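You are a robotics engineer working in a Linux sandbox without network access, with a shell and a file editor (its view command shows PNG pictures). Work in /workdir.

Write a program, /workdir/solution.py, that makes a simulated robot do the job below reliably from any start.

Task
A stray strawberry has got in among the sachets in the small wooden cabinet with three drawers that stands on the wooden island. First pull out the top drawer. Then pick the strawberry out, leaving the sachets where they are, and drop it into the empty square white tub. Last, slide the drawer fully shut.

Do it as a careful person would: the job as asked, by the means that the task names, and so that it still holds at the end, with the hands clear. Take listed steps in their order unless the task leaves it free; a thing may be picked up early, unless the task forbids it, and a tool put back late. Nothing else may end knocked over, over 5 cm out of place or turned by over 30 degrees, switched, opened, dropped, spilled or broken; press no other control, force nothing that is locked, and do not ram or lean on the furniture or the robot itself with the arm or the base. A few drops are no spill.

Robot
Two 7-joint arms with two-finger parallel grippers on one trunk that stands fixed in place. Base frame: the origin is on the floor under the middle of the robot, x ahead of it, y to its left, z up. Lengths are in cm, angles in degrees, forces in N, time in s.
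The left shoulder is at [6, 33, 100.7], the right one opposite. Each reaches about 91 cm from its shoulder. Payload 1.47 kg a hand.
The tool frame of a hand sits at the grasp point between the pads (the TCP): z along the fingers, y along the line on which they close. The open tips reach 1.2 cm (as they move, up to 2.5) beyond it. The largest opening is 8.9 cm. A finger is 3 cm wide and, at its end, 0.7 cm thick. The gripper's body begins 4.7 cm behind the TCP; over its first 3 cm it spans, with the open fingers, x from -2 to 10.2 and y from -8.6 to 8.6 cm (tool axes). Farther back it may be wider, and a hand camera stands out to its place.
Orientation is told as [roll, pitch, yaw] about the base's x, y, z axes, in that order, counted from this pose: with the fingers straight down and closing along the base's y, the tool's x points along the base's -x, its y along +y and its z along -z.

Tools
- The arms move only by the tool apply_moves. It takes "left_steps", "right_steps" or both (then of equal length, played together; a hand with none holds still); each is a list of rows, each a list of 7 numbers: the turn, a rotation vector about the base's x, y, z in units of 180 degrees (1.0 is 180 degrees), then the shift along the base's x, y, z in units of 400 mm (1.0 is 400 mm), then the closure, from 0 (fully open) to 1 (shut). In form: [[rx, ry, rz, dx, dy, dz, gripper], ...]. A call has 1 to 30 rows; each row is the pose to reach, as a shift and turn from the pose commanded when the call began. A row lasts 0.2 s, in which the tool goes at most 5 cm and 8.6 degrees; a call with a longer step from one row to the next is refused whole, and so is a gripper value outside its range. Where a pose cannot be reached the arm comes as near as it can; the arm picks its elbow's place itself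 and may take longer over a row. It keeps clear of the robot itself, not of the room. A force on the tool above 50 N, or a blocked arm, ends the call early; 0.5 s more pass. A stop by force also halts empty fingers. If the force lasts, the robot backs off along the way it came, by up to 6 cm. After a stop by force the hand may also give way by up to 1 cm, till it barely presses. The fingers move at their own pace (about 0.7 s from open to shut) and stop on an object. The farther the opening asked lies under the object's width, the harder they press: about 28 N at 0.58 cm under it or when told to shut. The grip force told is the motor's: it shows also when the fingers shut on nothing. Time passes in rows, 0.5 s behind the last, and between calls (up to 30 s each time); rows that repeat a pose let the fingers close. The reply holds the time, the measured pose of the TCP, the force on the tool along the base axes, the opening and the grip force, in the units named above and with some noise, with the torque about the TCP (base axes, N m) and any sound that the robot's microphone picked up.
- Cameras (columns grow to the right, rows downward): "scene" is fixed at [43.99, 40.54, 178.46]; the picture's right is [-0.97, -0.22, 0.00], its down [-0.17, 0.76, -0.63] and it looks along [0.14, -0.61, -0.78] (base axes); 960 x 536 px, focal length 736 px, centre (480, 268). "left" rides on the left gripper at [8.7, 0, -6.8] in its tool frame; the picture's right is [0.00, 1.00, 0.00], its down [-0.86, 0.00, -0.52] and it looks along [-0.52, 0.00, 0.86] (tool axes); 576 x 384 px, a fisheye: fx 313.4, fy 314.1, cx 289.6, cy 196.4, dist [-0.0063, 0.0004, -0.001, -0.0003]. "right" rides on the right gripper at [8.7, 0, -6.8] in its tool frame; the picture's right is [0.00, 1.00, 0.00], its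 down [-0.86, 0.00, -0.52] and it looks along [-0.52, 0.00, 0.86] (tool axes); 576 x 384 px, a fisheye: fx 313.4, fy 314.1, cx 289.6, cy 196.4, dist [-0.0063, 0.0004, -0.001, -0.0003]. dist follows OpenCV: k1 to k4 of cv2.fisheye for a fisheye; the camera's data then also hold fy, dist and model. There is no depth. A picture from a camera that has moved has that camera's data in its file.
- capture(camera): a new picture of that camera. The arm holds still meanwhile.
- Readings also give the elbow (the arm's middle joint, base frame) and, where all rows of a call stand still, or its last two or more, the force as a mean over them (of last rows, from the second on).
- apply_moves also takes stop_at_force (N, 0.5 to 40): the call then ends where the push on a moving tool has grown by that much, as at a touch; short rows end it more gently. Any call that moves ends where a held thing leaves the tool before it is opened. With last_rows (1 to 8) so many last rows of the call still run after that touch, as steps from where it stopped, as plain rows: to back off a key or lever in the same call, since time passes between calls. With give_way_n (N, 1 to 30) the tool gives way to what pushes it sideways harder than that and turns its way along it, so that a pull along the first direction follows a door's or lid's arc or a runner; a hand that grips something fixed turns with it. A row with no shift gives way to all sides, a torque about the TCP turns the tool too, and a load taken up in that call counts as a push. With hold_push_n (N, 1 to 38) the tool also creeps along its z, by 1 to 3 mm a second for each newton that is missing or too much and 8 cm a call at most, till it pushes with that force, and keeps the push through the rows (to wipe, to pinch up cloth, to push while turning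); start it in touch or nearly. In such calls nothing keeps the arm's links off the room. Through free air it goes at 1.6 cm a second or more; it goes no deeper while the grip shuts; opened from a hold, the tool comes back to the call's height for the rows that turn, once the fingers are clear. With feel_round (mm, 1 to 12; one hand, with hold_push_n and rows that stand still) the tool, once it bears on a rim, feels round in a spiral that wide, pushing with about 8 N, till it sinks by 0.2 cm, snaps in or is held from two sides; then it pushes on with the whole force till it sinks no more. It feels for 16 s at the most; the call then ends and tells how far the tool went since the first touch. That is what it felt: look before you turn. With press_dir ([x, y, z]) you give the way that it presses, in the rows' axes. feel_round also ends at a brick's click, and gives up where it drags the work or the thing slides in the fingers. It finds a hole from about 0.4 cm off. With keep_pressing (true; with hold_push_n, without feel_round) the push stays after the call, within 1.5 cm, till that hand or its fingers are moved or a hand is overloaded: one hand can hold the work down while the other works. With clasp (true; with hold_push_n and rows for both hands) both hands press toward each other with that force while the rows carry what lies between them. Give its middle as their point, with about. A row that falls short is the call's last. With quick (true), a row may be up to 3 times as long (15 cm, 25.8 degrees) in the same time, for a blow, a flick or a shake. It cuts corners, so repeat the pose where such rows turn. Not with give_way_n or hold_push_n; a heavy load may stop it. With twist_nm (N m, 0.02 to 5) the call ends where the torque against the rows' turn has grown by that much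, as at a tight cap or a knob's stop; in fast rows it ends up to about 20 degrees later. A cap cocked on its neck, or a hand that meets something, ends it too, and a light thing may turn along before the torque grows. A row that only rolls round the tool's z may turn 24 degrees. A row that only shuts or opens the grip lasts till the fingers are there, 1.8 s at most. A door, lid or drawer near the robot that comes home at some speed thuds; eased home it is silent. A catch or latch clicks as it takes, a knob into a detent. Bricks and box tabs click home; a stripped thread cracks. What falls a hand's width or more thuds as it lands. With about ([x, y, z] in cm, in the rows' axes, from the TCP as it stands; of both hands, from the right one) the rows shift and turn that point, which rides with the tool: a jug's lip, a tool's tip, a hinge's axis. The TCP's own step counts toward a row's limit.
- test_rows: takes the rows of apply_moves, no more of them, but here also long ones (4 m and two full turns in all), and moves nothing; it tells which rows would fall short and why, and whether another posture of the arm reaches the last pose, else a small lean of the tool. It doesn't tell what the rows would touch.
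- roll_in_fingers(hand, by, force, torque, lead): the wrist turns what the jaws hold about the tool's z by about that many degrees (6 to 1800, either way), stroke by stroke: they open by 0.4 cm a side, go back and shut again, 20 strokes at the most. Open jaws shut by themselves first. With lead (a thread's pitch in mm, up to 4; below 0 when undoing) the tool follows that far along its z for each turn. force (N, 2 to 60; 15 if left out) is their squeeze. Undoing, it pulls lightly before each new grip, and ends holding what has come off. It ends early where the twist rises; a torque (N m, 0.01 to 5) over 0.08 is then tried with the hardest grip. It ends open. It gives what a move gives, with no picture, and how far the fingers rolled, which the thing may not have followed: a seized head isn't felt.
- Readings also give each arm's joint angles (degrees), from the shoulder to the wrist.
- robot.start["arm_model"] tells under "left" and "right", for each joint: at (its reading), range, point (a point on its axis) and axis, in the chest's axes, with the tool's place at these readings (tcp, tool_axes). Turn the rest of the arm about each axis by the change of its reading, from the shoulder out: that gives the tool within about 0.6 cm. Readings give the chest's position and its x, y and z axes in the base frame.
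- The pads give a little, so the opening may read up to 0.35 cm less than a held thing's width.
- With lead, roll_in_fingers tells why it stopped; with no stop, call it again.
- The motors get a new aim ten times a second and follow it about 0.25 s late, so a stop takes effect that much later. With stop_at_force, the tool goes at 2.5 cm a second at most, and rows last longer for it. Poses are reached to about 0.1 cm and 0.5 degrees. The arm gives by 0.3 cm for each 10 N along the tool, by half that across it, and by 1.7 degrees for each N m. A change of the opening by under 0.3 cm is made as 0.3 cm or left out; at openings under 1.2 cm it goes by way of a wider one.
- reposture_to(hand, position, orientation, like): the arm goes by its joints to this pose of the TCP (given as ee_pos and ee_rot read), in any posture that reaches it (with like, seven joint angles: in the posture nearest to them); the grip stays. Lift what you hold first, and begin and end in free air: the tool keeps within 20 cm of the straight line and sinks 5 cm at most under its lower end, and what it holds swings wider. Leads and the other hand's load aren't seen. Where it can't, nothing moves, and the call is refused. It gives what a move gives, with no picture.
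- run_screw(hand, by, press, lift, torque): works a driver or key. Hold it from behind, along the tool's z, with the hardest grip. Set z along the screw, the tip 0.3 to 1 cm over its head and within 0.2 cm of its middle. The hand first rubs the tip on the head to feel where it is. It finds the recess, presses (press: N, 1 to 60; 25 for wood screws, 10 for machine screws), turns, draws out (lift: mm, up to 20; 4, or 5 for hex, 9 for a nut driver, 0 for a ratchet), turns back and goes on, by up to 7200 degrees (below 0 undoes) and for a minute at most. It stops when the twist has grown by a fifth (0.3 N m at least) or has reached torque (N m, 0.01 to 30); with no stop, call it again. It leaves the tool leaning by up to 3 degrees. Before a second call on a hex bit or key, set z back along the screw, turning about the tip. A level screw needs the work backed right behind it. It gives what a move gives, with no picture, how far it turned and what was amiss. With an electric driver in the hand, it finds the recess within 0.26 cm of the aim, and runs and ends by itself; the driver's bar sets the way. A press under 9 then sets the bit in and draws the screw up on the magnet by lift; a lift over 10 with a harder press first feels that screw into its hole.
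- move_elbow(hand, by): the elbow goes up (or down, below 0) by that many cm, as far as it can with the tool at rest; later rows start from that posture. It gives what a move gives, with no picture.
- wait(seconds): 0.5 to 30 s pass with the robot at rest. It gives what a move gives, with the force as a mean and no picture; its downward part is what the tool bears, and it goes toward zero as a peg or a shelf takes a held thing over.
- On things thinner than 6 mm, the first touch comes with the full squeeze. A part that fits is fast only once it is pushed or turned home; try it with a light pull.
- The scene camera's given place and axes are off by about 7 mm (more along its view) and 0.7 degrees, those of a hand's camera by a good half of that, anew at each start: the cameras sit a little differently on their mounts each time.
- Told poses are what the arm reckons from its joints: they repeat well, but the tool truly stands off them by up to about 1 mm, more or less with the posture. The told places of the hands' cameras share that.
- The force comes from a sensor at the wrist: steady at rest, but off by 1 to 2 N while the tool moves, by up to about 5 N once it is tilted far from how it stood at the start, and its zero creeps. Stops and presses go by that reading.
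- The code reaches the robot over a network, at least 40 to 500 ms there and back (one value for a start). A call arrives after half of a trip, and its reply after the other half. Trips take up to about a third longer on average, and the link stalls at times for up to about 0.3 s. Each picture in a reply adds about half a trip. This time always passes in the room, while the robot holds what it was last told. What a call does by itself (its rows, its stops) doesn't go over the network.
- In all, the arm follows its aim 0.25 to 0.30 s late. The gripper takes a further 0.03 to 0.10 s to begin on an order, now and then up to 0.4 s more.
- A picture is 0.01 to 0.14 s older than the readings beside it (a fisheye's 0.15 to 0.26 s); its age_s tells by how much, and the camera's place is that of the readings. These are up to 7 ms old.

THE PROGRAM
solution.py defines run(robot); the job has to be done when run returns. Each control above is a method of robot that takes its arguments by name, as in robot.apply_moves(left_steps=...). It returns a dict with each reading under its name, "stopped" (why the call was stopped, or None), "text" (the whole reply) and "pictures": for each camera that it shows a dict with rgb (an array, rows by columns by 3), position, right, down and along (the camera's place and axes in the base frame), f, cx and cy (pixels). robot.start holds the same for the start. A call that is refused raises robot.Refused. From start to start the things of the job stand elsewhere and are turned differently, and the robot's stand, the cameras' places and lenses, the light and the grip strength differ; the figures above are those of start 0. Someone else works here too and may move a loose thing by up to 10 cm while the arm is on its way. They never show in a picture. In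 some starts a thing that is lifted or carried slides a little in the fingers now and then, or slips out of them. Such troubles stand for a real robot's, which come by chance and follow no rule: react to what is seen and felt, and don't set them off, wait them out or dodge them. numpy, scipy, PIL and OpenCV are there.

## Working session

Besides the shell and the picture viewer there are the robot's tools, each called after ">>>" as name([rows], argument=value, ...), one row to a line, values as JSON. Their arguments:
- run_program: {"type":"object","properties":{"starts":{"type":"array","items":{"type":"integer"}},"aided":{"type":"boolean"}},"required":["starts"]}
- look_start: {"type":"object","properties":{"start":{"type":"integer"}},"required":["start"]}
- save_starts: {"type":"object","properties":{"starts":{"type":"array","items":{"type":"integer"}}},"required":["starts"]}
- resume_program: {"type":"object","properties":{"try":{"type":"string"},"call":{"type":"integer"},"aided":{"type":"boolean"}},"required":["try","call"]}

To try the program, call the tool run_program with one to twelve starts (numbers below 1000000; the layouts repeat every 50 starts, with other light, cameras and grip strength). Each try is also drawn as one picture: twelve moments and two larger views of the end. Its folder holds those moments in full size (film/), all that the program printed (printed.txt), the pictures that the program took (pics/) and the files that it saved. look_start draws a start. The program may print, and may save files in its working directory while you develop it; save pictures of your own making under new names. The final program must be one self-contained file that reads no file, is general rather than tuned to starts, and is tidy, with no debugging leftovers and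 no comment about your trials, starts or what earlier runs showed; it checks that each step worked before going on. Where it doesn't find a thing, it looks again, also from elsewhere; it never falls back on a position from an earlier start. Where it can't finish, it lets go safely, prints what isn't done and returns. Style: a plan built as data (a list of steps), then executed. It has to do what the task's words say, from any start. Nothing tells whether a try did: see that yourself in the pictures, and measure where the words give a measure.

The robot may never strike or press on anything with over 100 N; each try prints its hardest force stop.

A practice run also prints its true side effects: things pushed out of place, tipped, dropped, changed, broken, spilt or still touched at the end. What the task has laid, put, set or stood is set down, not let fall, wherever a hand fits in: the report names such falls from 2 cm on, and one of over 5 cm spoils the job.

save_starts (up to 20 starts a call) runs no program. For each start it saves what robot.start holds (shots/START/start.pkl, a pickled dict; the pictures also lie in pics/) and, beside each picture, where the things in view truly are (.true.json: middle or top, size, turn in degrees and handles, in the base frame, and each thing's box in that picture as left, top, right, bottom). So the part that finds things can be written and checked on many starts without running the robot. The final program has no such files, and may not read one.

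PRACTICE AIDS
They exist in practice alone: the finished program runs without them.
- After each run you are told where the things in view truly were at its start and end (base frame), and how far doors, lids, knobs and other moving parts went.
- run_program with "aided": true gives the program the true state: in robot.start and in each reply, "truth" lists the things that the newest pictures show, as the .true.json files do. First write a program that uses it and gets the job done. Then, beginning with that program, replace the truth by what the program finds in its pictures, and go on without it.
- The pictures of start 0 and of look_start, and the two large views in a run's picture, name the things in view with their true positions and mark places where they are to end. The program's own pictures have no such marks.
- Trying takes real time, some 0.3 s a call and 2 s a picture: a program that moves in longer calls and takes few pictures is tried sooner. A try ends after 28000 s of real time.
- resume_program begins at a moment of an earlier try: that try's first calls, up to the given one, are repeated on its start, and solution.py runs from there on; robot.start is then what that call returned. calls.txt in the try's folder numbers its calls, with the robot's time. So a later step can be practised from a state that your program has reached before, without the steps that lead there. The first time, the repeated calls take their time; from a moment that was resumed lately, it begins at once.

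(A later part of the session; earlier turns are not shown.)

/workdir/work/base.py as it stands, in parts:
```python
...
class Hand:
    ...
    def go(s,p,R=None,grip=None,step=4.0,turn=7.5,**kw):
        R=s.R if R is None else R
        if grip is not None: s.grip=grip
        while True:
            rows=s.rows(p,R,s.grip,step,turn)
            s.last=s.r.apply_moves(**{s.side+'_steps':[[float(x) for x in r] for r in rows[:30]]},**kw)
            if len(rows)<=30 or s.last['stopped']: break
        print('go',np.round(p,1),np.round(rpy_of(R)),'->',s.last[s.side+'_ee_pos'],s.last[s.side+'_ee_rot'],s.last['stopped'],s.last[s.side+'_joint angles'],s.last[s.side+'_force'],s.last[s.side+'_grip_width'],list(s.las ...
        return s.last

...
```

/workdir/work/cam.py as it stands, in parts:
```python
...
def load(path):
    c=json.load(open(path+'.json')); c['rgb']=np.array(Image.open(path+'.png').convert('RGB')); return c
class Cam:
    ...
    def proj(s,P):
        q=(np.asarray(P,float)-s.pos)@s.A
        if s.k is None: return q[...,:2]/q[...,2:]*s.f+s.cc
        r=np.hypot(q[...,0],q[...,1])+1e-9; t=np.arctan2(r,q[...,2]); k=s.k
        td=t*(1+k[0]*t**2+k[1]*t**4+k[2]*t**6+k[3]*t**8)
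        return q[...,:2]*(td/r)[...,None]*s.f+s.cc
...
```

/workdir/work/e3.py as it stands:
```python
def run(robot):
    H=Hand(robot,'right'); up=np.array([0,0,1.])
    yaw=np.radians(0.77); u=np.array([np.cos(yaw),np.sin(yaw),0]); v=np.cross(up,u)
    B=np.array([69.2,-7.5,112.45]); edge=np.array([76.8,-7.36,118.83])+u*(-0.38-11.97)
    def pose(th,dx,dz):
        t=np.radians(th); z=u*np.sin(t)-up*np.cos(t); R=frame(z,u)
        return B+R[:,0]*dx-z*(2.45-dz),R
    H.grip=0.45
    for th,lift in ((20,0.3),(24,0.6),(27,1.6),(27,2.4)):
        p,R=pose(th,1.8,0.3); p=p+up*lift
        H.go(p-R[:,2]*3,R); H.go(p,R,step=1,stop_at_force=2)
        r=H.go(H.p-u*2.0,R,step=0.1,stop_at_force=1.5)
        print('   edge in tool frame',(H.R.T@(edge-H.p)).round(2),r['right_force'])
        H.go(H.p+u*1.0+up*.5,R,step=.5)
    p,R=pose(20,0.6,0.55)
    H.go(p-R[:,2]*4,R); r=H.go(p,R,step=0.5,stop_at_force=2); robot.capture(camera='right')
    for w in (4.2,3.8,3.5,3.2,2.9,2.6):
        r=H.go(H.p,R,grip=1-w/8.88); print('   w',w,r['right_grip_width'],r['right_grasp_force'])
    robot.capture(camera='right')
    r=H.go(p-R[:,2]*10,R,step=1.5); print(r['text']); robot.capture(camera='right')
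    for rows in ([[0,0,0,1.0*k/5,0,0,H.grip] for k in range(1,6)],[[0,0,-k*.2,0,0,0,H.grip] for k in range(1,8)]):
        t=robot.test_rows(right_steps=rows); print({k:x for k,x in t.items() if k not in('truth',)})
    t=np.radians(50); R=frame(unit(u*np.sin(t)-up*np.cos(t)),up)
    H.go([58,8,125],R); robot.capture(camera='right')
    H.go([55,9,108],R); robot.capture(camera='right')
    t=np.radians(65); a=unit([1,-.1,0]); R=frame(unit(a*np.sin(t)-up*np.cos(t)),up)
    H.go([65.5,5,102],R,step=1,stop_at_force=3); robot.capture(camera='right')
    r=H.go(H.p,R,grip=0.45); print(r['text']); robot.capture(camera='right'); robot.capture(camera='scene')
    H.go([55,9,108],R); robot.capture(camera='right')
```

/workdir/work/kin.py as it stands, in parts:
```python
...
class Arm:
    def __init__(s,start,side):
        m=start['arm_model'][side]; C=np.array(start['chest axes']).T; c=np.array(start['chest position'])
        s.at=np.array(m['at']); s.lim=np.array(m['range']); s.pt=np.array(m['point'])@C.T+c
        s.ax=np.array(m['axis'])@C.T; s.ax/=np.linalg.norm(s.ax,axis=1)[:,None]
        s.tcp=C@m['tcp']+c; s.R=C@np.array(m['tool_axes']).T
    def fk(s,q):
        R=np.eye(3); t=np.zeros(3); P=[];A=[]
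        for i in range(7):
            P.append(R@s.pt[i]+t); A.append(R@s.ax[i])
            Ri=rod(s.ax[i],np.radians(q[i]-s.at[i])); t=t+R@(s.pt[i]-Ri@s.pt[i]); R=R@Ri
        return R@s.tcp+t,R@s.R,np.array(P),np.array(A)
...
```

```bash
cd /workdir/work; cat > data.py <<'E'
import pickle,json,numpy as np,os
def starts(): return sorted(int(s) for s in os.listdir('/workdir/shots'))
def load_start(s):
    d=pickle.load(open(f'/workdir/shots/{s}/start.pkl','rb')); th={}
    for c in ['scene','left','right']:
        for t in json.load(open(f'/workdir/shots/{s}/pics/000_{c}.true.json'))['things']: th.setdefault(t['name'],t)
    dr=th['sweetener drawer']; a=-np.array(dr['axis']); h=np.array(dr['handles'][0])
    yaw=np.degrees(np.arctan2(a[1],a[0])); a/=np.linalg.norm(a)
    cab=np.r_[(h+4.45*a)[:2],yaw]; t=th['plastic tub']
    return d,cab,np.r_[t['centre'][:2],t['yaw']]
E
python3 - <<'E'
from data import *
from cam import *
import matplotlib
E
python3 - <<'E'
from data import *
from cam import *
rows={}
for s in starts():
    d,cab,tub=load_start(s)
    for c in ('scene','right'):
        pic=d['pictures'][c]; cam=Cam(pic); img=cv2.GaussianBlur(pic['rgb'].astype(np.float32)/255,(0,0),1.2); hsv=cv2.cvtColor(img,cv2.COLOR_RGB2HSV)
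        R=Rot.from_euler('z',cab[2],degrees=True).as_matrix(); o=np.r_[cab[:2],88]
        sets={'top':[[u,v,33] for u in(3,6,9,12) for v in(-7,0,7)],'panel':[[-1.7,v,z] for v in(-7,7) for z in(5,15,26,28)],'island':[[u,v,0] for u in(-12,-20) for v in (0,15,30,45)],'floor':[[u,v,-88] for u in(-70,-50) for v in(-20,0,20)]}
        for n,P in list(sets.items())+[('tub',None)]:
            W=np.array(P)@R.T+o if P else np.array([[tub[0]+a,tub[1]+b,98] for a in(-3,0,3) for b in(-3,0,3)])
            uv=cam.proj(W).round().astype(int); ok=(uv[:,0]>=0)&(uv[:,1]>=0)&(uv[:,0]<hsv.shape[1])&(uv[:,1]<hsv.shape[0])
            if ok.sum()>3: rows.setdefault((c,n),[]).append(np.median(hsv[uv[ok,1],uv[ok,0]],0))
for k,v in rows.items(): print(k,len(v),*[np.percentile(np.array(v)[:,i],[0,5,50,95,100]).round(2) for i in range(3)])
E
```

```text
('scene', 'top') 70 [32.56 34.02 37.25 41.65 46.72] [0.21 0.33 0.43 0.52 0.56] [0.67 0.69 0.79 0.88 0.94]
('scene', 'panel') 70 [  6.09  16.44  29.85 196.92 303.88] [0.02 0.04 0.11 0.25 0.34] [0.46 0.53 0.67 0.76 0.78]
('scene', 'island') 70 [ 17.24  18.1   20.49 129.65 244.2 ] [0.05 0.2  0.63 0.75 0.79] [0.41 0.5  0.59 0.77 0.89]
('scene', 'tub') 70 [ 19.66  32.15  58.32 202.32 342.16] [0.02 0.03 0.07 0.17 0.24] [0.29 0.32 0.53 0.72 0.77]
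('right', 'panel') 70 [ 17.41  21.58  32.42 251.61 348.68] [0.   0.03 0.11 0.21 0.29] [0.12 0.45 0.68 0.82 1.  ]
('right', 'island') 70 [17.54 19.47 21.54 24.38 28.51] [0.11 0.41 0.72 0.78 0.83] [0.32 0.42 0.58 0.73 0.98]
('right', 'tub') 70 [ 16.79  25.85  54.19 205.49 227.17] [0.   0.02 0.07 0.17 0.25] [0.11 0.19 0.61 0.79 1.  ]
('scene', 'floor') 25 [ 16.17  28.23  32.48 197.52 230.72] [0.03 0.05 0.35 0.46 0.47] [0.17 0.3  0.5  0.83 0.9 ]
('right', 'floor') 32 [ 27.53  27.61  33.24 137.96 160.34] [0.2  0.21 0.35 0.45 0.52] [0.17 0.21 0.35 0.61 0.65]Traceback (most recent call last):
  File "<stdin>", line 3, in <module>
ModuleNotFoundError: No module named 'matplotlib'
```

```bash
mkdir -p /workdir/work/src; cd /workdir/work/src; cat > a_head.py <<'E'
"""Take a stray strawberry out of a cabinet's top drawer, drop it into a tub and shut the drawer.

Lengths are in cm, angles in degrees, forces in N. The cabinet and the tub are found by fitting
their shapes to the pictures; the same fit corrects the cameras' mounting errors. The job itself
is the list PLAN at the end of the file.
"""
import itertools
from collections import namedtuple

import cv2
import numpy as np
from scipy.ndimage import map_coordinates
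from scipy.spatial.transform import Rotation

UP = np.array([0.0, 0.0, 1.0])
ISLAND_TOP = 88.0
BERRY_RADIUS = 1.35
FULL_OPENING = 8.88


class Trouble(Exception):
    """A step did not work out."""


# ---------------------------------------------------------------- geometry

def unit(v):
    v = np.asarray(v, float)
    return v / np.maximum(np.linalg.norm(v, axis=-1, keepdims=True), 1e-9)


def wrap(angle):
    return (np.asarray(angle) + 180.0) % 360.0 - 180.0


def bearing(v):
    return np.degrees(np.arctan2(v[1], v[0]))


def heading(angle):
    a = np.radians(angle)
    return np.stack([np.cos(a), np.sin(a), np.zeros_like(a)], -1)


def turn(vectors):
    """Rotation matrices for rotation vectors in degrees."""
    vectors = np.asarray(vectors, float)
    flat = Rotation.from_rotvec(np.radians(vectors).reshape(-1, 3)).as_matrix()
    return flat.reshape(vectors.shape[:-1] + (3, 3))


def ramp(x, zero, one):
    return np.clip((x - zero) / (one - zero), 0.0, 1.0)


def grid(*axes):
    return np.stack(np.meshgrid(*axes, indexing="ij"), -1).reshape(-1, len(axes)).astype(float)


def box(x0, x1, y0, y1, z0, z1):
    return np.array([[x0, y0, z0], [x1, y1, z1]], float)


def box_distance(points, boxes):
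    """Distance of points from the nearest of some boxes, negative inside."""
    nearest = np.full(points.shape[:-1], np.inf, np.float32)
    coords = [np.ascontiguousarray(points[..., k], np.float32) for k in range(3)]
    for low, high in np.asarray(boxes, np.float32):
        gaps = [np.maximum(low[k] - c, c - high[k]) for k, c in enumerate(coords)]
        outside = np.sqrt(sum(np.maximum(g, 0) ** 2 for g in gaps))
        inside = np.minimum(np.maximum(np.maximum(gaps[0], gaps[1]), gaps[2]), 0)
        nearest = np.minimum(nearest, outside + inside)
    return nearest


def screened(points, eye, boxes):
    """Which points have one of the boxes between them and the eye."""
    way = eye - points
    way[np.abs(way) < 1e-9] = 1e-9
    hidden = np.zeros(len(points), bool)
    for low, high in boxes:
        a, b = (low + 0.03 - points) / way, (high - 0.03 - points) / way
        enter, leave = np.minimum(a, b).max(1), np.maximum(a, b).min(1)
        hidden |= (leave > np.maximum(enter, 0)) & (enter < 1)
    return hidden

E
cat > b_vision.py <<'E'

# ---------------------------------------------------------------- pictures

class View:
    """One picture, its camera and maps of what its pixels look like."""

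    def __init__(self, camera, picture, robot_balls):
        self.camera = camera
        u, _, v = np.linalg.svd(np.column_stack([picture[k] for k in ("right", "down", "along")]))
        self.told_axes, self.told_eye = u @ v, np.array(picture["position"], float)
        self.focal = np.array([picture["f"], picture.get("fy", picture["f"])], float)
        self.centre = np.array([picture["cx"], picture["cy"]], float)
        self.fisheye = np.array(picture["dist"]) if picture.get("model") == "fisheye" else None
        self.correct(np.zeros(6))
        self.rgb = cv2.GaussianBlur(np.asarray(picture["rgb"], np.float32), (0, 0), 0.8)
        self.height, self.width = self.rgb.shape[:2]
        self._classify()
        self._mask(robot_balls)

    def _classify(self):
        r, g, b = np.moveaxis(self.rgb + 10.0, -1, 0)
        light = np.log((r + g + b) / 3)
        warmth = np.log(r / b)
        bright = (light > np.median(light)) & (r < 258)
        cast = np.clip(np.percentile(warmth[bright], 8), -0.15, 0.2) if bright.any() else 0.0
        warmth -= cast
        hue = (np.log(g / b) - cast / 2) / np.maximum(warmth, 0.05)
        self.features = np.stack([light, warmth], -1)
        grey = ramp(np.abs(warmth), 0.42, 0.22)
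        self.looks = {
            "grey": grey,
            "pale": grey * ramp(light - np.median(light), -0.7, -0.3),
            "wood": ramp(warmth, 0.15, 0.3) * ramp(warmth, 1.4, 1.1) * ramp(hue, 0.42, 0.55),
            "coloured": 1 - grey,
            "red": ramp(np.log(r / g) - cast / 2, 0.45, 0.8) * ramp(hue, 0.26, 0.14),
        }

    def _mask(self, balls):
        free = np.ones((self.height, self.width), np.uint8)
        offset = balls[:, :3] - self.eye
        distance = np.linalg.norm(offset, axis=1)
        ahead = (offset @ self.axes[:, 2] > 0.4 * distance) & (distance > 2 * balls[:, 3])
        radii = self.focal[0] * balls[ahead, 3] / (offset[ahead] @ self.axes[:, 2]) + 3
        for (x, y), radius in zip(self.project(balls[ahead, :3]), radii):
            cv2.circle(free, (int(x), int(y)), int(radius), 0, -1)
        free[:3], free[-3:], free[:, :3], free[:, -3:] = 0, 0, 0, 0
        self.free = free.astype(np.float32)

    def correct(self, error):
        """Apply a mounting error: a shift and a turn in the camera's own axes."""
        self.eye = self.told_eye + self.told_axes @ error[:3]
        self.axes = self.told_axes @ turn(error[3:])

    def _stretch(self, angle):
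        return 1 + sum(k * angle ** (2 * n + 2) for n, k in enumerate(self.fisheye))

    def project(self, points):
        q = (points - self.eye) @ self.axes
        if self.fisheye is None:
            scale = 1 / np.maximum(q[..., 2], 1e-3)
        else:
            radius = np.hypot(q[..., 0], q[..., 1]) + 1e-9
            angle = np.minimum(np.arctan2(radius, q[..., 2]), 1.5)
            scale = angle * self._stretch(angle) / radius
        return q[..., :2] * scale[..., None] * self.focal + self.centre

    def rays(self, pixels):
        m = (np.asarray(pixels, float) - self.centre) / self.focal
        radius = np.linalg.norm(m, axis=-1, keepdims=True) + 1e-9
        if self.fisheye is None:
            angle = np.arctan(radius)
        else:
            angle = radius
            for _ in range(5):
                angle = radius / self._stretch(angle)
        return np.concatenate([m / radius * np.sin(angle), np.cos(angle)], -1) @ self.axes.T

    def at(self, image, pixels):
        """Values of a map at the nearest pixels."""
        x = np.clip(pixels[..., 0] + 0.5, 0, self.width - 1).astype(int)
        y = np.clip(pixels[..., 1] + 0.5, 0, self.height - 1).astype(int)
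        return image[y, x]

    def between(self, image, pixels):
        """Interpolated values of a map."""
        return map_coordinates(image, [pixels[..., 1], pixels[..., 0]], order=1, mode="nearest")


# ---------------------------------------------------------------- the things and their shapes

Outline = namedtuple("Outline", "points along inward look slides")


class Thing:
    """A rigid shape on the island. Its pose is x, y, yaw, lift and a drawer's travel."""

    def __init__(self, pose):
        self.pose = pose

    @staticmethod
    def place(points, poses):
        """Points of the shape in the base frame, for one pose or many."""
        poses = np.asarray(poses)[..., None, :]
        cos, sin = np.cos(np.radians(poses[..., 2])), np.sin(np.radians(poses[..., 2]))
        x, y, z = points[..., 0], points[..., 1], points[..., 2]
        return np.stack([poses[..., 0] + cos * x - sin * y, poses[..., 1] + sin * x + cos * y,
                         ISLAND_TOP + poses[..., 3] + z], -1)

    def point(self, x, y, z):
        return self.place(np.array([[x, y, z]], float), self.pose)[0]

    def local(self, points):
        return (points - self.point(0, 0, 0)) @ turn(UP * self.yaw)

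    @property
    def yaw(self):
        return float(self.pose[2])

    def distance(self, points):
        return box_distance(self.local(points), self.boxes())

    def screens(self, points, eye):
        return screened(self.local(points), self.local(eye), self.boxes())

    def moved(self, pose):
        return type(self)(np.array(pose, float))


class Cabinet(Thing):
    """Origin under the middle of the carcass's front; x points into it, y to its left."""

    name = "cabinet"
    yaw_span = 180.0
    FULL_TRAVEL = 12.0
    PITCH = 10.62
    HANDLE = (-4.45, 0.0, 26.1)
    CARCASS = box(0, 18, -10.98, 10.98, 0, 33)
    FRONT = box(-1.7, -0.37, -10.02, 10.02, 22.08, 30.85)
    TRAY = box(-0.37, 15.4, -9.54, 9.54, 22.4, 26.58)
    TRAY_WALL = 0.5
    TRAY_FLOOR = 23.1
    SACHET_THICKNESS = 0.4

    @property
    def travel(self):
        return float(self.pose[4])

    @property
    def inward(self):
        return heading(self.yaw)

    def handle(self):
        return self.point(*self.HANDLE) - self.travel * self.inward

    def fronts(self):
        return [self.FRONT - [self.travel * (k == 0), 0, self.PITCH * k] for k in range(3)]

    def tray(self):
        return self.TRAY - [self.travel, 0, 0]

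    def boxes(self, top_handle=True):
        (x0, y0, z0), (x1, y1, z1) = self.tray()
        wall = self.TRAY_WALL
        tray = [box(x0, x1, y0, y1, z0, self.TRAY_FLOOR + self.SACHET_THICKNESS),
                box(x0, x0 + wall, y0, y1, z0, z1),
                box(x0, x1, y0, y0 + wall, z0, z1), box(x0, x1, y1 - wall, y1, z0, z1)]
        x, _, z = self.HANDLE
        bow = box(x - 0.45, self.FRONT[0, 0], -4.3, 4.3, z - 0.45, z + 0.45)
        handles = [bow - [self.travel * (k == 0), 0, self.PITCH * k] for k in range(3)]
        return [self.CARCASS] + self.fronts() + tray + handles[0 if top_handle else 1:]

    def screens(self, points, eye):
        return screened(self.local(points), self.local(eye), self.boxes()[:8])

    def patches(self):
        """Groups of points on the faces, with their look and the share that must have it."""
        top = grid([1.5, 6, 11, 16.5], [-9.5, 0, 9.5], [33])
        fronts = grid([-1.7], [-8, -5.5, 5.5, 8], [6, 16, 24, 28.5])
        fronts[fronts[:, 2] > 22, 0] -= self.travel
        beside = grid([-1.7], [-13.5, 13.5], [10, 16, 22, 28])
        return [(top, "wood", 1.0), (fronts, "pale", 1.0), (beside, "coloured", 0.5)]

    def outline(self, eye):
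        """Points on those edges that stand out as seen from the eye."""
        seen_from = self.local(eye)
        parts = [(self.CARCASS, "wood", False)]
        parts += [(front, "pale", k == 0) for k, front in enumerate(self.fronts())]
        if self.travel > 4:
            parts.append((np.minimum(self.tray(), [0, 99, 99]), "pale", True))
        rows, axes = [], np.eye(3)
        for number, (corners, look, slides) in enumerate(parts):
            for a, i, j in itertools.product(range(3), (0, 1), (0, 1)):
                b, c = (a + 1) % 3, (a + 2) % 3
                normals = [axes[b] * (2 * i - 1), axes[c] * (2 * j - 1)]
                base = axes[b] * corners[i, b] + axes[c] * corners[j, c]
                facing = [(seen_from - base) @ n > 0 for n in normals]
                length = corners[1, a] - corners[0, a]
                lid_edge = number == 0 and (a, i, j) == (1, 1, 0) and all(facing)
                if (facing[0] == facing[1] and not lid_edge) or length < 3:
                    continue
                if number == 4 and (a, j) != (0, 1):
                    continue
                inward = -normals[1 if facing[0] else 0]
                for t in np.linspace(0.7, length - 0.7, int(length / 1.3)):
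                    rows.append((base + axes[a] * (corners[0, a] + t), axes[a], inward, look, slides))
        outline = Outline(*map(np.array, zip(*rows)))
        shown = ~screened(outline.points, seen_from, [part[0] for part in parts])
        return Outline(*(column[shown] for column in outline))


class Tub(Thing):
    """Origin under its middle."""

    name = "tub"
    yaw_span = 90.0
    HALF = np.array([5.5, 6.0])
    HEIGHT = 10.0
    FLOOR = 0.5
    RIM = 0.6
    CORNER = 1.6
    TAPER = 0.9

    def boxes(self):
        (x, y), wall, top = self.HALF, self.RIM + 0.3, self.HEIGHT
        return [box(-x, x, -y, wall - y, 0, top), box(-x, x, y - wall, y, 0, top),
                box(-x, wall - x, -y, y, 0, top), box(x - wall, x, -y, y, 0, top)]

    def ring(self, inset, height, count):
        """Points on the straight parts of a ring round the tub, and their outward normals."""
        points, normals = [], []
        for axis, sign in itertools.product((0, 1), (-1, 1)):
            reach = self.HALF[1 - axis] - self.CORNER
            for t in np.linspace(-reach, reach, count):
                normal = np.eye(3)[axis] * sign
                points.append(normal * (self.HALF[axis] - inset) + np.eye(3)[1 - axis] * t + UP * height)
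                normals.append(normal)
        return np.array(points), np.array(normals)

    def patches(self):
        return [(self.ring(1.2, self.HEIGHT, 3)[0], "grey", 1.0),
                (grid([-2, 2], [-2, 2], [self.HEIGHT]), "grey", 1.0),
                (self.ring(0.5, self.HEIGHT, 3)[0], "pale", 0.7),
                (self.ring(-1.8, self.HEIGHT, 3)[0], "coloured", 0.5)]

    def outline(self, eye):
        seen_from = self.local(eye)
        outer, out = self.ring(0, self.HEIGHT, 9)
        inner, _ = self.ring(self.RIM, self.HEIGHT, 9)
        foot, _ = self.ring(self.TAPER, 0, 9)
        far = np.sum((seen_from - outer) * out, 1) < 0
        leaning = unit(out - UP * self.TAPER / self.HEIGHT)
        wall_shows = np.sum((seen_from - outer) * leaning, 1) > 0
        points = np.vstack([outer[~wall_shows], inner[~far], foot[wall_shows]])
        normals = np.vstack([out[~wall_shows], out[~far], out[wall_shows]])
        inward = np.vstack([-out[~wall_shows], out[~far], np.tile(UP, (wall_shows.sum(), 1))])
        return Outline(points, np.cross(UP, normals), inward, np.full(len(points), "pale"),
                       np.zeros(len(points), bool))


# ---------------------------------------------------------------- finding and following them

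class Trace:
    """A thing's outline as one picture shows it."""

    def __init__(self, view, thing, screens):
        self.view, self.thing = view, thing
        outline = thing.outline(view.eye)
        points = thing.place(outline.points, thing.pose)
        self.total = len(points)
        shown = view.at(view.free, view.project(points)) > 0
        for other in screens:
            shown &= ~other.screens(points, view.eye)
        self.outline = outline = Outline(*(column[shown] for column in outline))
        self.count = int(shown.sum())
        self.pixels = self.project(thing.pose)
        step = [view.project(thing.place(outline.points + 0.1 * way, thing.pose)) - self.pixels
                for way in (outline.along, outline.inward)]
        self.along = unit(step[0])
        self.inward = self.along[:, ::-1] * [-1, 1]
        self.inward *= np.where(np.sum(self.inward * step[1], 1) < 0, -1, 1)[:, None]
        self.scale = view.focal[0] / np.linalg.norm(points[shown] - view.eye, axis=1)

    def project(self, poses):
        poses = np.asarray(poses)
        slid = (poses[..., 4:] - self.thing.pose[4]) * self.outline.slides
        points = self.outline.points - slid[..., None] * [1, 0, 0]
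        return self.view.project(self.thing.place(points, poses))

    def right_look(self, pixels):
        """How far the pixels (outline points along the last axis) look like the thing."""
        view = self.view
        return np.where(self.outline.look == "wood", view.at(view.looks["wood"], pixels),
                        view.at(view.looks["pale"], pixels))

    def contrast(self, poses, width):
        """For each pose, how strongly the outline's points lie on edges about that wide."""
        view, pixels, total = self.view, self.project(poses), 0.0
        for share in (0.4, 1.0):
            step = self.inward * np.maximum(share * width * self.scale, 1.5 * share + 0.5)[:, None]
            jump = view.at(view.features, pixels + step) - view.at(view.features, pixels - step)
            total += np.tanh(np.linalg.norm(jump, axis=-1) / 0.3) * self.right_look(pixels + step)
        return total.sum(-1) / 2

    def match(self, reach):
        """The best edge within reach pixels of each point: its place and whether it is one."""
        view = self.view
        offsets = np.arange(-reach - 1, reach + 1.01, 0.25)
        line = self.pixels + offsets[:, None, None] * self.inward
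        band = line + np.array([-1.5, 0, 1.5])[:, None, None, None] * self.along
        profile = np.stack([view.between(view.rgb[..., k], band).mean(0) for k in range(3)], -1)
        jump = np.linalg.norm(profile[8:] - profile[:-8], axis=-1)
        level = np.maximum(profile[8:], profile[:-8]).mean(-1) + 40
        offsets, line = offsets[4:-4], line[4:-4]
        fitting = 0.25 + 0.75 * self.right_look(line + 2.5 * self.inward)
        peak = np.zeros(jump.shape, bool)
        peak[1:-1] = (jump[1:-1] >= jump[:-2]) & (jump[1:-1] > jump[2:])
        strength = peak * fitting * np.tanh(jump / level / 0.5)
        best = np.argmax(strength * np.exp(-0.4 * (offsets[:, None] / reach) ** 2), 0)
        each = np.arange(self.count)
        return line[best, each], strength[best, each] > 0.2


def search(view, thing, poses, screens):
    """The pose, among those given or near them, that fits the picture best, and its merit."""
    rough = np.ones(len(poses))
    for points, look, share in thing.patches():
        live = np.flatnonzero(rough > 0.2)
        image = view.looks[look] * view.free + 0.45 * (1 - view.free)
        for chunk in np.array_split(live, len(live) // 20000 + 1):
            found = view.at(image, view.project(thing.place(points, poses[chunk]))).mean(1)
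            rough[chunk] *= np.minimum(found / share, 1.0) + 0.1 * found * (share < 1)
    best, merit = None, 0.0
    for _ in range(30):
        if rough.max() < 0.25:
            break
        pose = poses[np.argmax(rough)]
        prior = min(rough.max(), 1.0)
        rough[(np.linalg.norm(poses[:, :2] - pose[:2], axis=1) < 3.1)
              & (np.abs(wrap(poses[:, 2] - pose[2])) < 20)] = 0
        for width in (2.0, 1.2, 0.6, 0.3):
            trace = Trace(view, thing.moved(pose), screens)
            if trace.count < 15:
                break
            steps = np.arange(-2, 3) * width
            near = pose + grid(0.5 * steps, 0.5 * steps, 3.5 * steps, [0], [0])
            scores = trace.contrast(near, width)
            pose = near[np.argmax(scores)]
        else:
            value = np.sqrt(prior) * scores.max() / (0.6 * trace.count + 0.4 * trace.total)
            if value > merit:
                best, merit = pose, value
    return best, merit


class World:
    """Kalman estimate of the cameras' mounting errors and of the cabinet's and the tub's poses."""

    SLOTS = {"scene": slice(0, 6), "left": slice(6, 12), "right": slice(12, 18),
             "cabinet": slice(18, 23), "tub": slice(23, 28)}

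    def __init__(self):
        self.mean = np.zeros(28)
        self.cov = np.diag(np.square([0.7, 0.7, 1.0] + [0.7] * 3 + [0.4] * 12
                                     + [2, 2, 5, 0.1, 0.1] + [2, 2, 5, 0.1, 0.01]))
        self.cabinet = Cabinet(self.mean[self.SLOTS["cabinet"]])
        self.tub = Tub(self.mean[self.SLOTS["tub"]])
        self.found = []

    def doubt(self, thing, place=0.0, yaw=0.0, travel=0.0):
        """Allow for the thing having moved by about this much."""
        slot = self.SLOTS[thing.name]
        self.cov[slot, slot] += np.diag(np.square([place, place, yaw, 0, travel]))

    def screens(self, thing):
        return [other for other in self.found if other is not thing]

    def adopt(self, view):
        view.correct(self.mean[self.SLOTS[view.camera]])

    def follow(self, view, thing, reach=0.8):
        """Fit the thing to the picture from where it is thought to be; True if it fits."""
        kept = self.mean.copy()
        information = np.linalg.inv(self.cov)
        used = np.r_[self.SLOTS[view.camera], self.SLOTS[thing.name]]
        for shrink in (1.0, 0.7, 0.45, 0.3, 0.2):
            self.adopt(view)
            trace = Trace(view, thing.moved(thing.pose), self.screens(thing))
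            if trace.count < 12:
                fits = False
                break
            pixels = max(2.0, shrink * reach * np.median(trace.scale))
            edges, real = trace.match(pixels)

            def misfit(values):
                view.correct(values[:6])
                return np.sum((trace.project(values[6:]) - edges) * trace.inward, 1)

            for _ in range(3):
                miss = misfit(self.mean[used])
                slope = np.zeros((trace.count, len(self.mean)))
                for index, nudge in zip(used, 0.01 * np.eye(len(used))):
                    slope[:, index] = (misfit(self.mean[used] + nudge) - miss) / 0.01
                weight = real / (1 + (miss / (0.35 * pixels)) ** 2) / 1.5 ** 2
                total = information + slope.T @ (weight[:, None] * slope)
                pull = slope.T @ (weight * miss) + information @ (self.mean - kept)
                self.mean -= np.linalg.solve(total, pull)
            good = real & (np.abs(misfit(self.mean[used])) < 1.3)
            fits = good.mean() > 0.55
        self.last_fit = (trace.count, round(float(good.mean()), 2) if trace.count >= 12 else 0)  # DEV
        if fits:
            self.cov = np.linalg.inv(total)
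        else:
            self.mean[:] = kept
        self.adopt(view)
        return fits

    def find(self, views, thing, near=None):
        """Search the pictures for the thing, anywhere or near a point; True if it is found."""
        centre, span, step = ([55, 0], [70, 115], 2.0) if near is None else (near, [14, 14], 1.5)
        poses = grid(*[np.arange(c - s, c + s, step) for c, s in zip(centre, span)],
                     np.arange(-thing.yaw_span, thing.yaw_span, 12.0), [thing.pose[3]], [thing.pose[4]])
        poses = poses[np.hypot(poses[:, 0], poses[:, 1]) > 30]
        if thing is self.cabinet:
            poses = poses[np.abs(wrap(poses[:, 2] - bearing(poses.T))) < 75]
        results = []
        for view in views:
            self.adopt(view)
            results.append((*search(view, thing, poses, self.screens(thing)), view))
        self.last_merits = [round(float(r[1]), 2) for r in results]  # DEV
        for pose, merit, view in sorted(results, key=lambda result: -result[1]):
            if merit < 0.35:
                break
            kept = self.mean.copy(), self.cov.copy()
            thing.pose[:] = pose
            self.doubt(thing, place=2.0, yaw=5.0)
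            if self.follow(view, thing):
                if thing not in self.found:
                    self.found.append(thing)
                return True
            self.mean[:], self.cov = kept
        return False

E
cat > c_robot0.py <<'E'

# ---------------------------------------------------------------- the robot

FINGERS_DOWN = np.diag([-1.0, 1.0, -1.0])


def fingertip(opening):
    """How far the fingertips reach beyond the TCP."""
    return np.sqrt(5.5 ** 2 - (opening / 2 - 0.9) ** 2) - 3.0


def hand_shape(opening, spacing):
    """Points on the surface of the gripper, its camera and the wrist, in tool axes."""
    tip, half = fingertip(opening), opening / 2

    def slab(z0, z1, x0, x1, y0, y1, spacing):
        """Surface of a solid whose x and y spans run from x0, y0 at z0 to x1, y1 at z1."""
        spans = [max(np.ptp(x0), np.ptp(x1)), max(np.ptp(y0), np.ptp(y1)), abs(z1 - z0)]
        steps = [max(spacing, 0.8), max(spacing, 0.8), spacing]
        t = grid(*[np.linspace(0, 1, int(np.ceil(s / d)) + 1) for s, d in zip(spans, steps)])
        t = t[np.any((t == 0) | (t == 1), 1)]
        x = np.outer(1 - t[:, 2], x0) + np.outer(t[:, 2], x1)
        y = np.outer(1 - t[:, 2], y0) + np.outer(t[:, 2], y1)
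        return np.column_stack([x[:, 0] + t[:, 0] * np.diff(x)[:, 0], y[:, 0] + t[:, 1] * np.diff(y)[:, 0],
                                z0 + t[:, 2] * (z1 - z0)])

    pad, back, link = (half, half + 0.75), (half, half + 1.3), (half, half + 2.0)
    knuckle = (half, min(half + 5.0, 8.7))
    finger = np.vstack([
        slab(tip, tip - 3.9, (-1.55, 1.55), (-1.55, 1.55), pad, pad, spacing),
        slab(tip - 0.9, tip - 4.0, (-0.8, 0.8), (-0.8, 0.8), back, back, spacing),
        slab(tip - 3.9, tip - 7.0, (-1.5, 1.5), (-1.5, 1.5), link, knuckle, spacing),
        slab(tip - 7.0, tip - 9.5, (-0.8, 0.8), (-0.8, 0.8), knuckle, knuckle, max(spacing, 1.0))])
    wide = max(spacing, 1.2)
    return np.vstack([
        finger, finger * [1, -1, 1],
        slab(-4.7, -8.0, (-2.2, 2.2), (-2.75, 2.75), (-5.1, 5.1), (-5.1, 5.1), spacing),
        slab(-8.0, -15.0, (-2.75, 2.75), (-3.8, 3.8), (-5.1, 5.1), (-4.8, 4.8), wide),
        slab(-15.0, -29.0, (-4.2, 4.2), (-4.2, 4.2), (-4.2, 4.2), (-4.2, 4.2), 2.5),
        slab(-8.3, -12.2, (-5.8, -3.3), (-5.8, -3.3), (-1.7, 1.7), (-1.7, 1.7), wide),
        slab(-6.3, -10.0, (7.4, 11.0), (7.4, 11.0), (-1.3, 1.3), (-1.3, 1.3), wide),
        slab(-8.6, -13.0, (7.0, 9.0), (2.0, 4.5), (-0.6, 0.6), (-0.6, 0.6), wide)])

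E
cat > ../t_find.py <<'E'
import sys,time
from data import *
src=''.join(open(f'/workdir/work/src/{n}.py').read() for n in ('a_head','b_vision','c_robot0')); exec(src)
from kin import Arm as K
def balls(d):
    out=[]
    for side in ('left','right'):
        p,R,P,A=K(d,side).fk(d[side+'_joint angles'])
        for a,b,r in ((P[0],P[3],7.5),(P[3],P[5],6.5),(P[5],P[6],6),(P[6],p-9*R[:,2],5)):
            out.append(np.c_[np.linspace(a,b,10),np.full(10,r)])
        h=hand_shape(d[side+'_grip_width'],0.8); h=h[(h[:,2]>-8)&(h[:,0]<5)]
        out.append(np.c_[h@R.T+p,np.full(len(h),0.5)])
    return np.vstack(out)
if __name__=='__main__':
  for s in (list(map(int,sys.argv[1:])) or starts()):
    d,cab,tub=load_start(s); b=balls(d); t=time.time()
    views=[View(c,d['pictures'][c],b) for c in ('scene','left','right')]
    w=World(); ok=w.find(views,w.cabinet); m=w.last_merits; f=getattr(w,'last_fit',0); e=w.cabinet.pose[:3]-cab
    ok2=w.find(views,w.tub); e2=w.tub.pose[:3]-tub; e2[2]=(e2[2]+90)%180-90
    print(s,ok,m,f,e.round(1),'|',ok2,w.last_merits,w.last_fit,e2.round(1),round(time.time()-t,1),'BAD' if not(ok and ok2) or np.abs(e[:2]).max()>3 or np.abs(e2[:2]).max()>3 else '',flush=True)
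E
cd ..; python3 t_find.py 0 1 2 3 4 5 11 12 22 24 28 29
```

```text
0 True [0.75, 0.19, 0.22] (184, 0.9) [ 0.7 -0.2  0.7] | True [0.55, 0.63, 0.38] (54, 0.76) [ 0.2  0.4 -0.9] 4.8 
1 True [0.78, 0.34, 0.2] (183, 0.87) [-0.5  0.   0.2] | True [0.72, 0.72, 0.65] (54, 0.94) [-0.9  0.2  0.2] 4.9 
2 True [0.61, 0.17, 0.36] (183, 0.91) [-0.3 -0.3 -0.4] | True [0.78, 0.65, 0.43] (45, 0.8) [ 0.6 -0.1 89.8] 4.7 
3 True [0.72, 0.2, 0.28] (180, 0.97) [ 0.1  0.3 -0.7] | True [0.84, 0.79, 0.37] (54, 0.76) [-0.  -0.3 89.1] 4.8 
4 True [0.76, 0.19, 0.19] (185, 0.88) [-0.3 -0.3  0.1] | True [0.86, 0.84, 0.6] (54, 0.61) [-0.4  0.2 -0.8] 4.6 
5 True [0.81, 0.19, 0.21] (183, 0.95) [-0.  -1.   0.2] | True [0.87, 0.57, 0.74] (54, 0.85) [-0.9 -0.1 89.5] 4.8 
11 True [0.83, 0.32, 0.2] (184, 0.97) [-1.   0.3  0.4] | True [0.76, 0.81, 0.65] (53, 0.83) [ 0.5 -0.2  0. ] 5.0 
12 True [0.67, 0.18, 0.3] (177, 0.89) [ 0.9 -0.5  0.3] | True [0.76, 0.52, 0.63] (54, 0.65) [ 1.6  0.1 89.2] 4.9 
22 True [0.73, 0.22, 0.24] (184, 0.9) [-0.6  0.9 -0.1] | True [0.54, 0.45, 0.59] (54, 0.67) [-0.2 -0.6 -0.6] 4.9 
24 True [0.7, 0.17, 0.41] (137, 0.99) [-0.  -0.1  0.4] | True [0.69, 0.69, 0.41] (54, 0.63) [10.7  0.4 15.5] 4.7 BAD
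28 True [0.73, 0.2, 0.2] (184, 0.96) [-0.6 -0.5 -0.1] | True [0.59, 0.76, 0.59] (54, 0.72) [-0.5  0.3 -0.9] 4.8 
29 True [0.75, 0.2, 0.24] (184, 0.87) [-0.2 -0.3 -0.2] | True [0.68, 0.67, 0.52] (54, 0.74) [-0.3  0.2 -0.9] 4.8 
```

```bash
cd /workdir/work; cat > t_tub.py <<'E'
from t_find import *
from PIL import Image
from cam import load
def ringpts(hx,hy,r,z):
    P=[]
    for k,(sx,sy) in enumerate(((1,1),(-1,1),(-1,-1),(1,-1))):
        for a in np.linspace(0,90,8)+90*k: P.append([sx*(hx-r)+r*np.cos(np.radians(a)),sy*(hy-r)+r*np.sin(np.radians(a)),z])
    return np.array(P+P[:1])
out=[]
S=pickle.load(open('../runs/004_start0/shots.pkl','rb'))
err=np.array([-0.04,-0.5,-0.34,-0.3,0.33,-0.25])
for pic in (S[7]['pic'],load('../runs/005_start0/pics/104_right'),load('../runs/005_start0/pics/112_right'),load('../runs/003_start0/pics/006_right')):
    v=View('right',pic,np.zeros((1,4))); v.correct(err); t=Tub(np.array([67.1,3.1,15,0,0.]))
    g=grid(np.arange(-9,9,.04),np.arange(-9,9,.04),[10]); uv=v.project(t.place(g,t.pose)).reshape(450,450,2).astype(np.float32)
    im=cv2.remap(pic['rgb'],uv[...,0],uv[...,1],cv2.INTER_CUBIC)
    for a in range(-8,9):
        for b in range(-8,9): cv2.circle(im,(int((b+9)*25),int((a+9)*25)),1,(255,0,0) if a%5 and b%5 else (0,0,255),-1)
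    P=t.place(ringpts(4.6,5.1,1,0),t.pose); L=t.local(v.eye+(P-v.eye)*((98-v.eye[2])/(P[:,2:]-v.eye[2])))
    cv2.polylines(im,[((L[:,1::-1]+9)*25).astype(np.int32)],False,(0,255,0),1)
    out.append(im)
Image.fromarray(np.hstack(out)).save('z.png')
d,cab,tub=load_start(24)
Image.fromarray(np.hstack([d['pictures'][c]['rgb'] for c in('left','right')])).save('z2.png')
E
python3 t_tub.py
```

```text
(no output)
```

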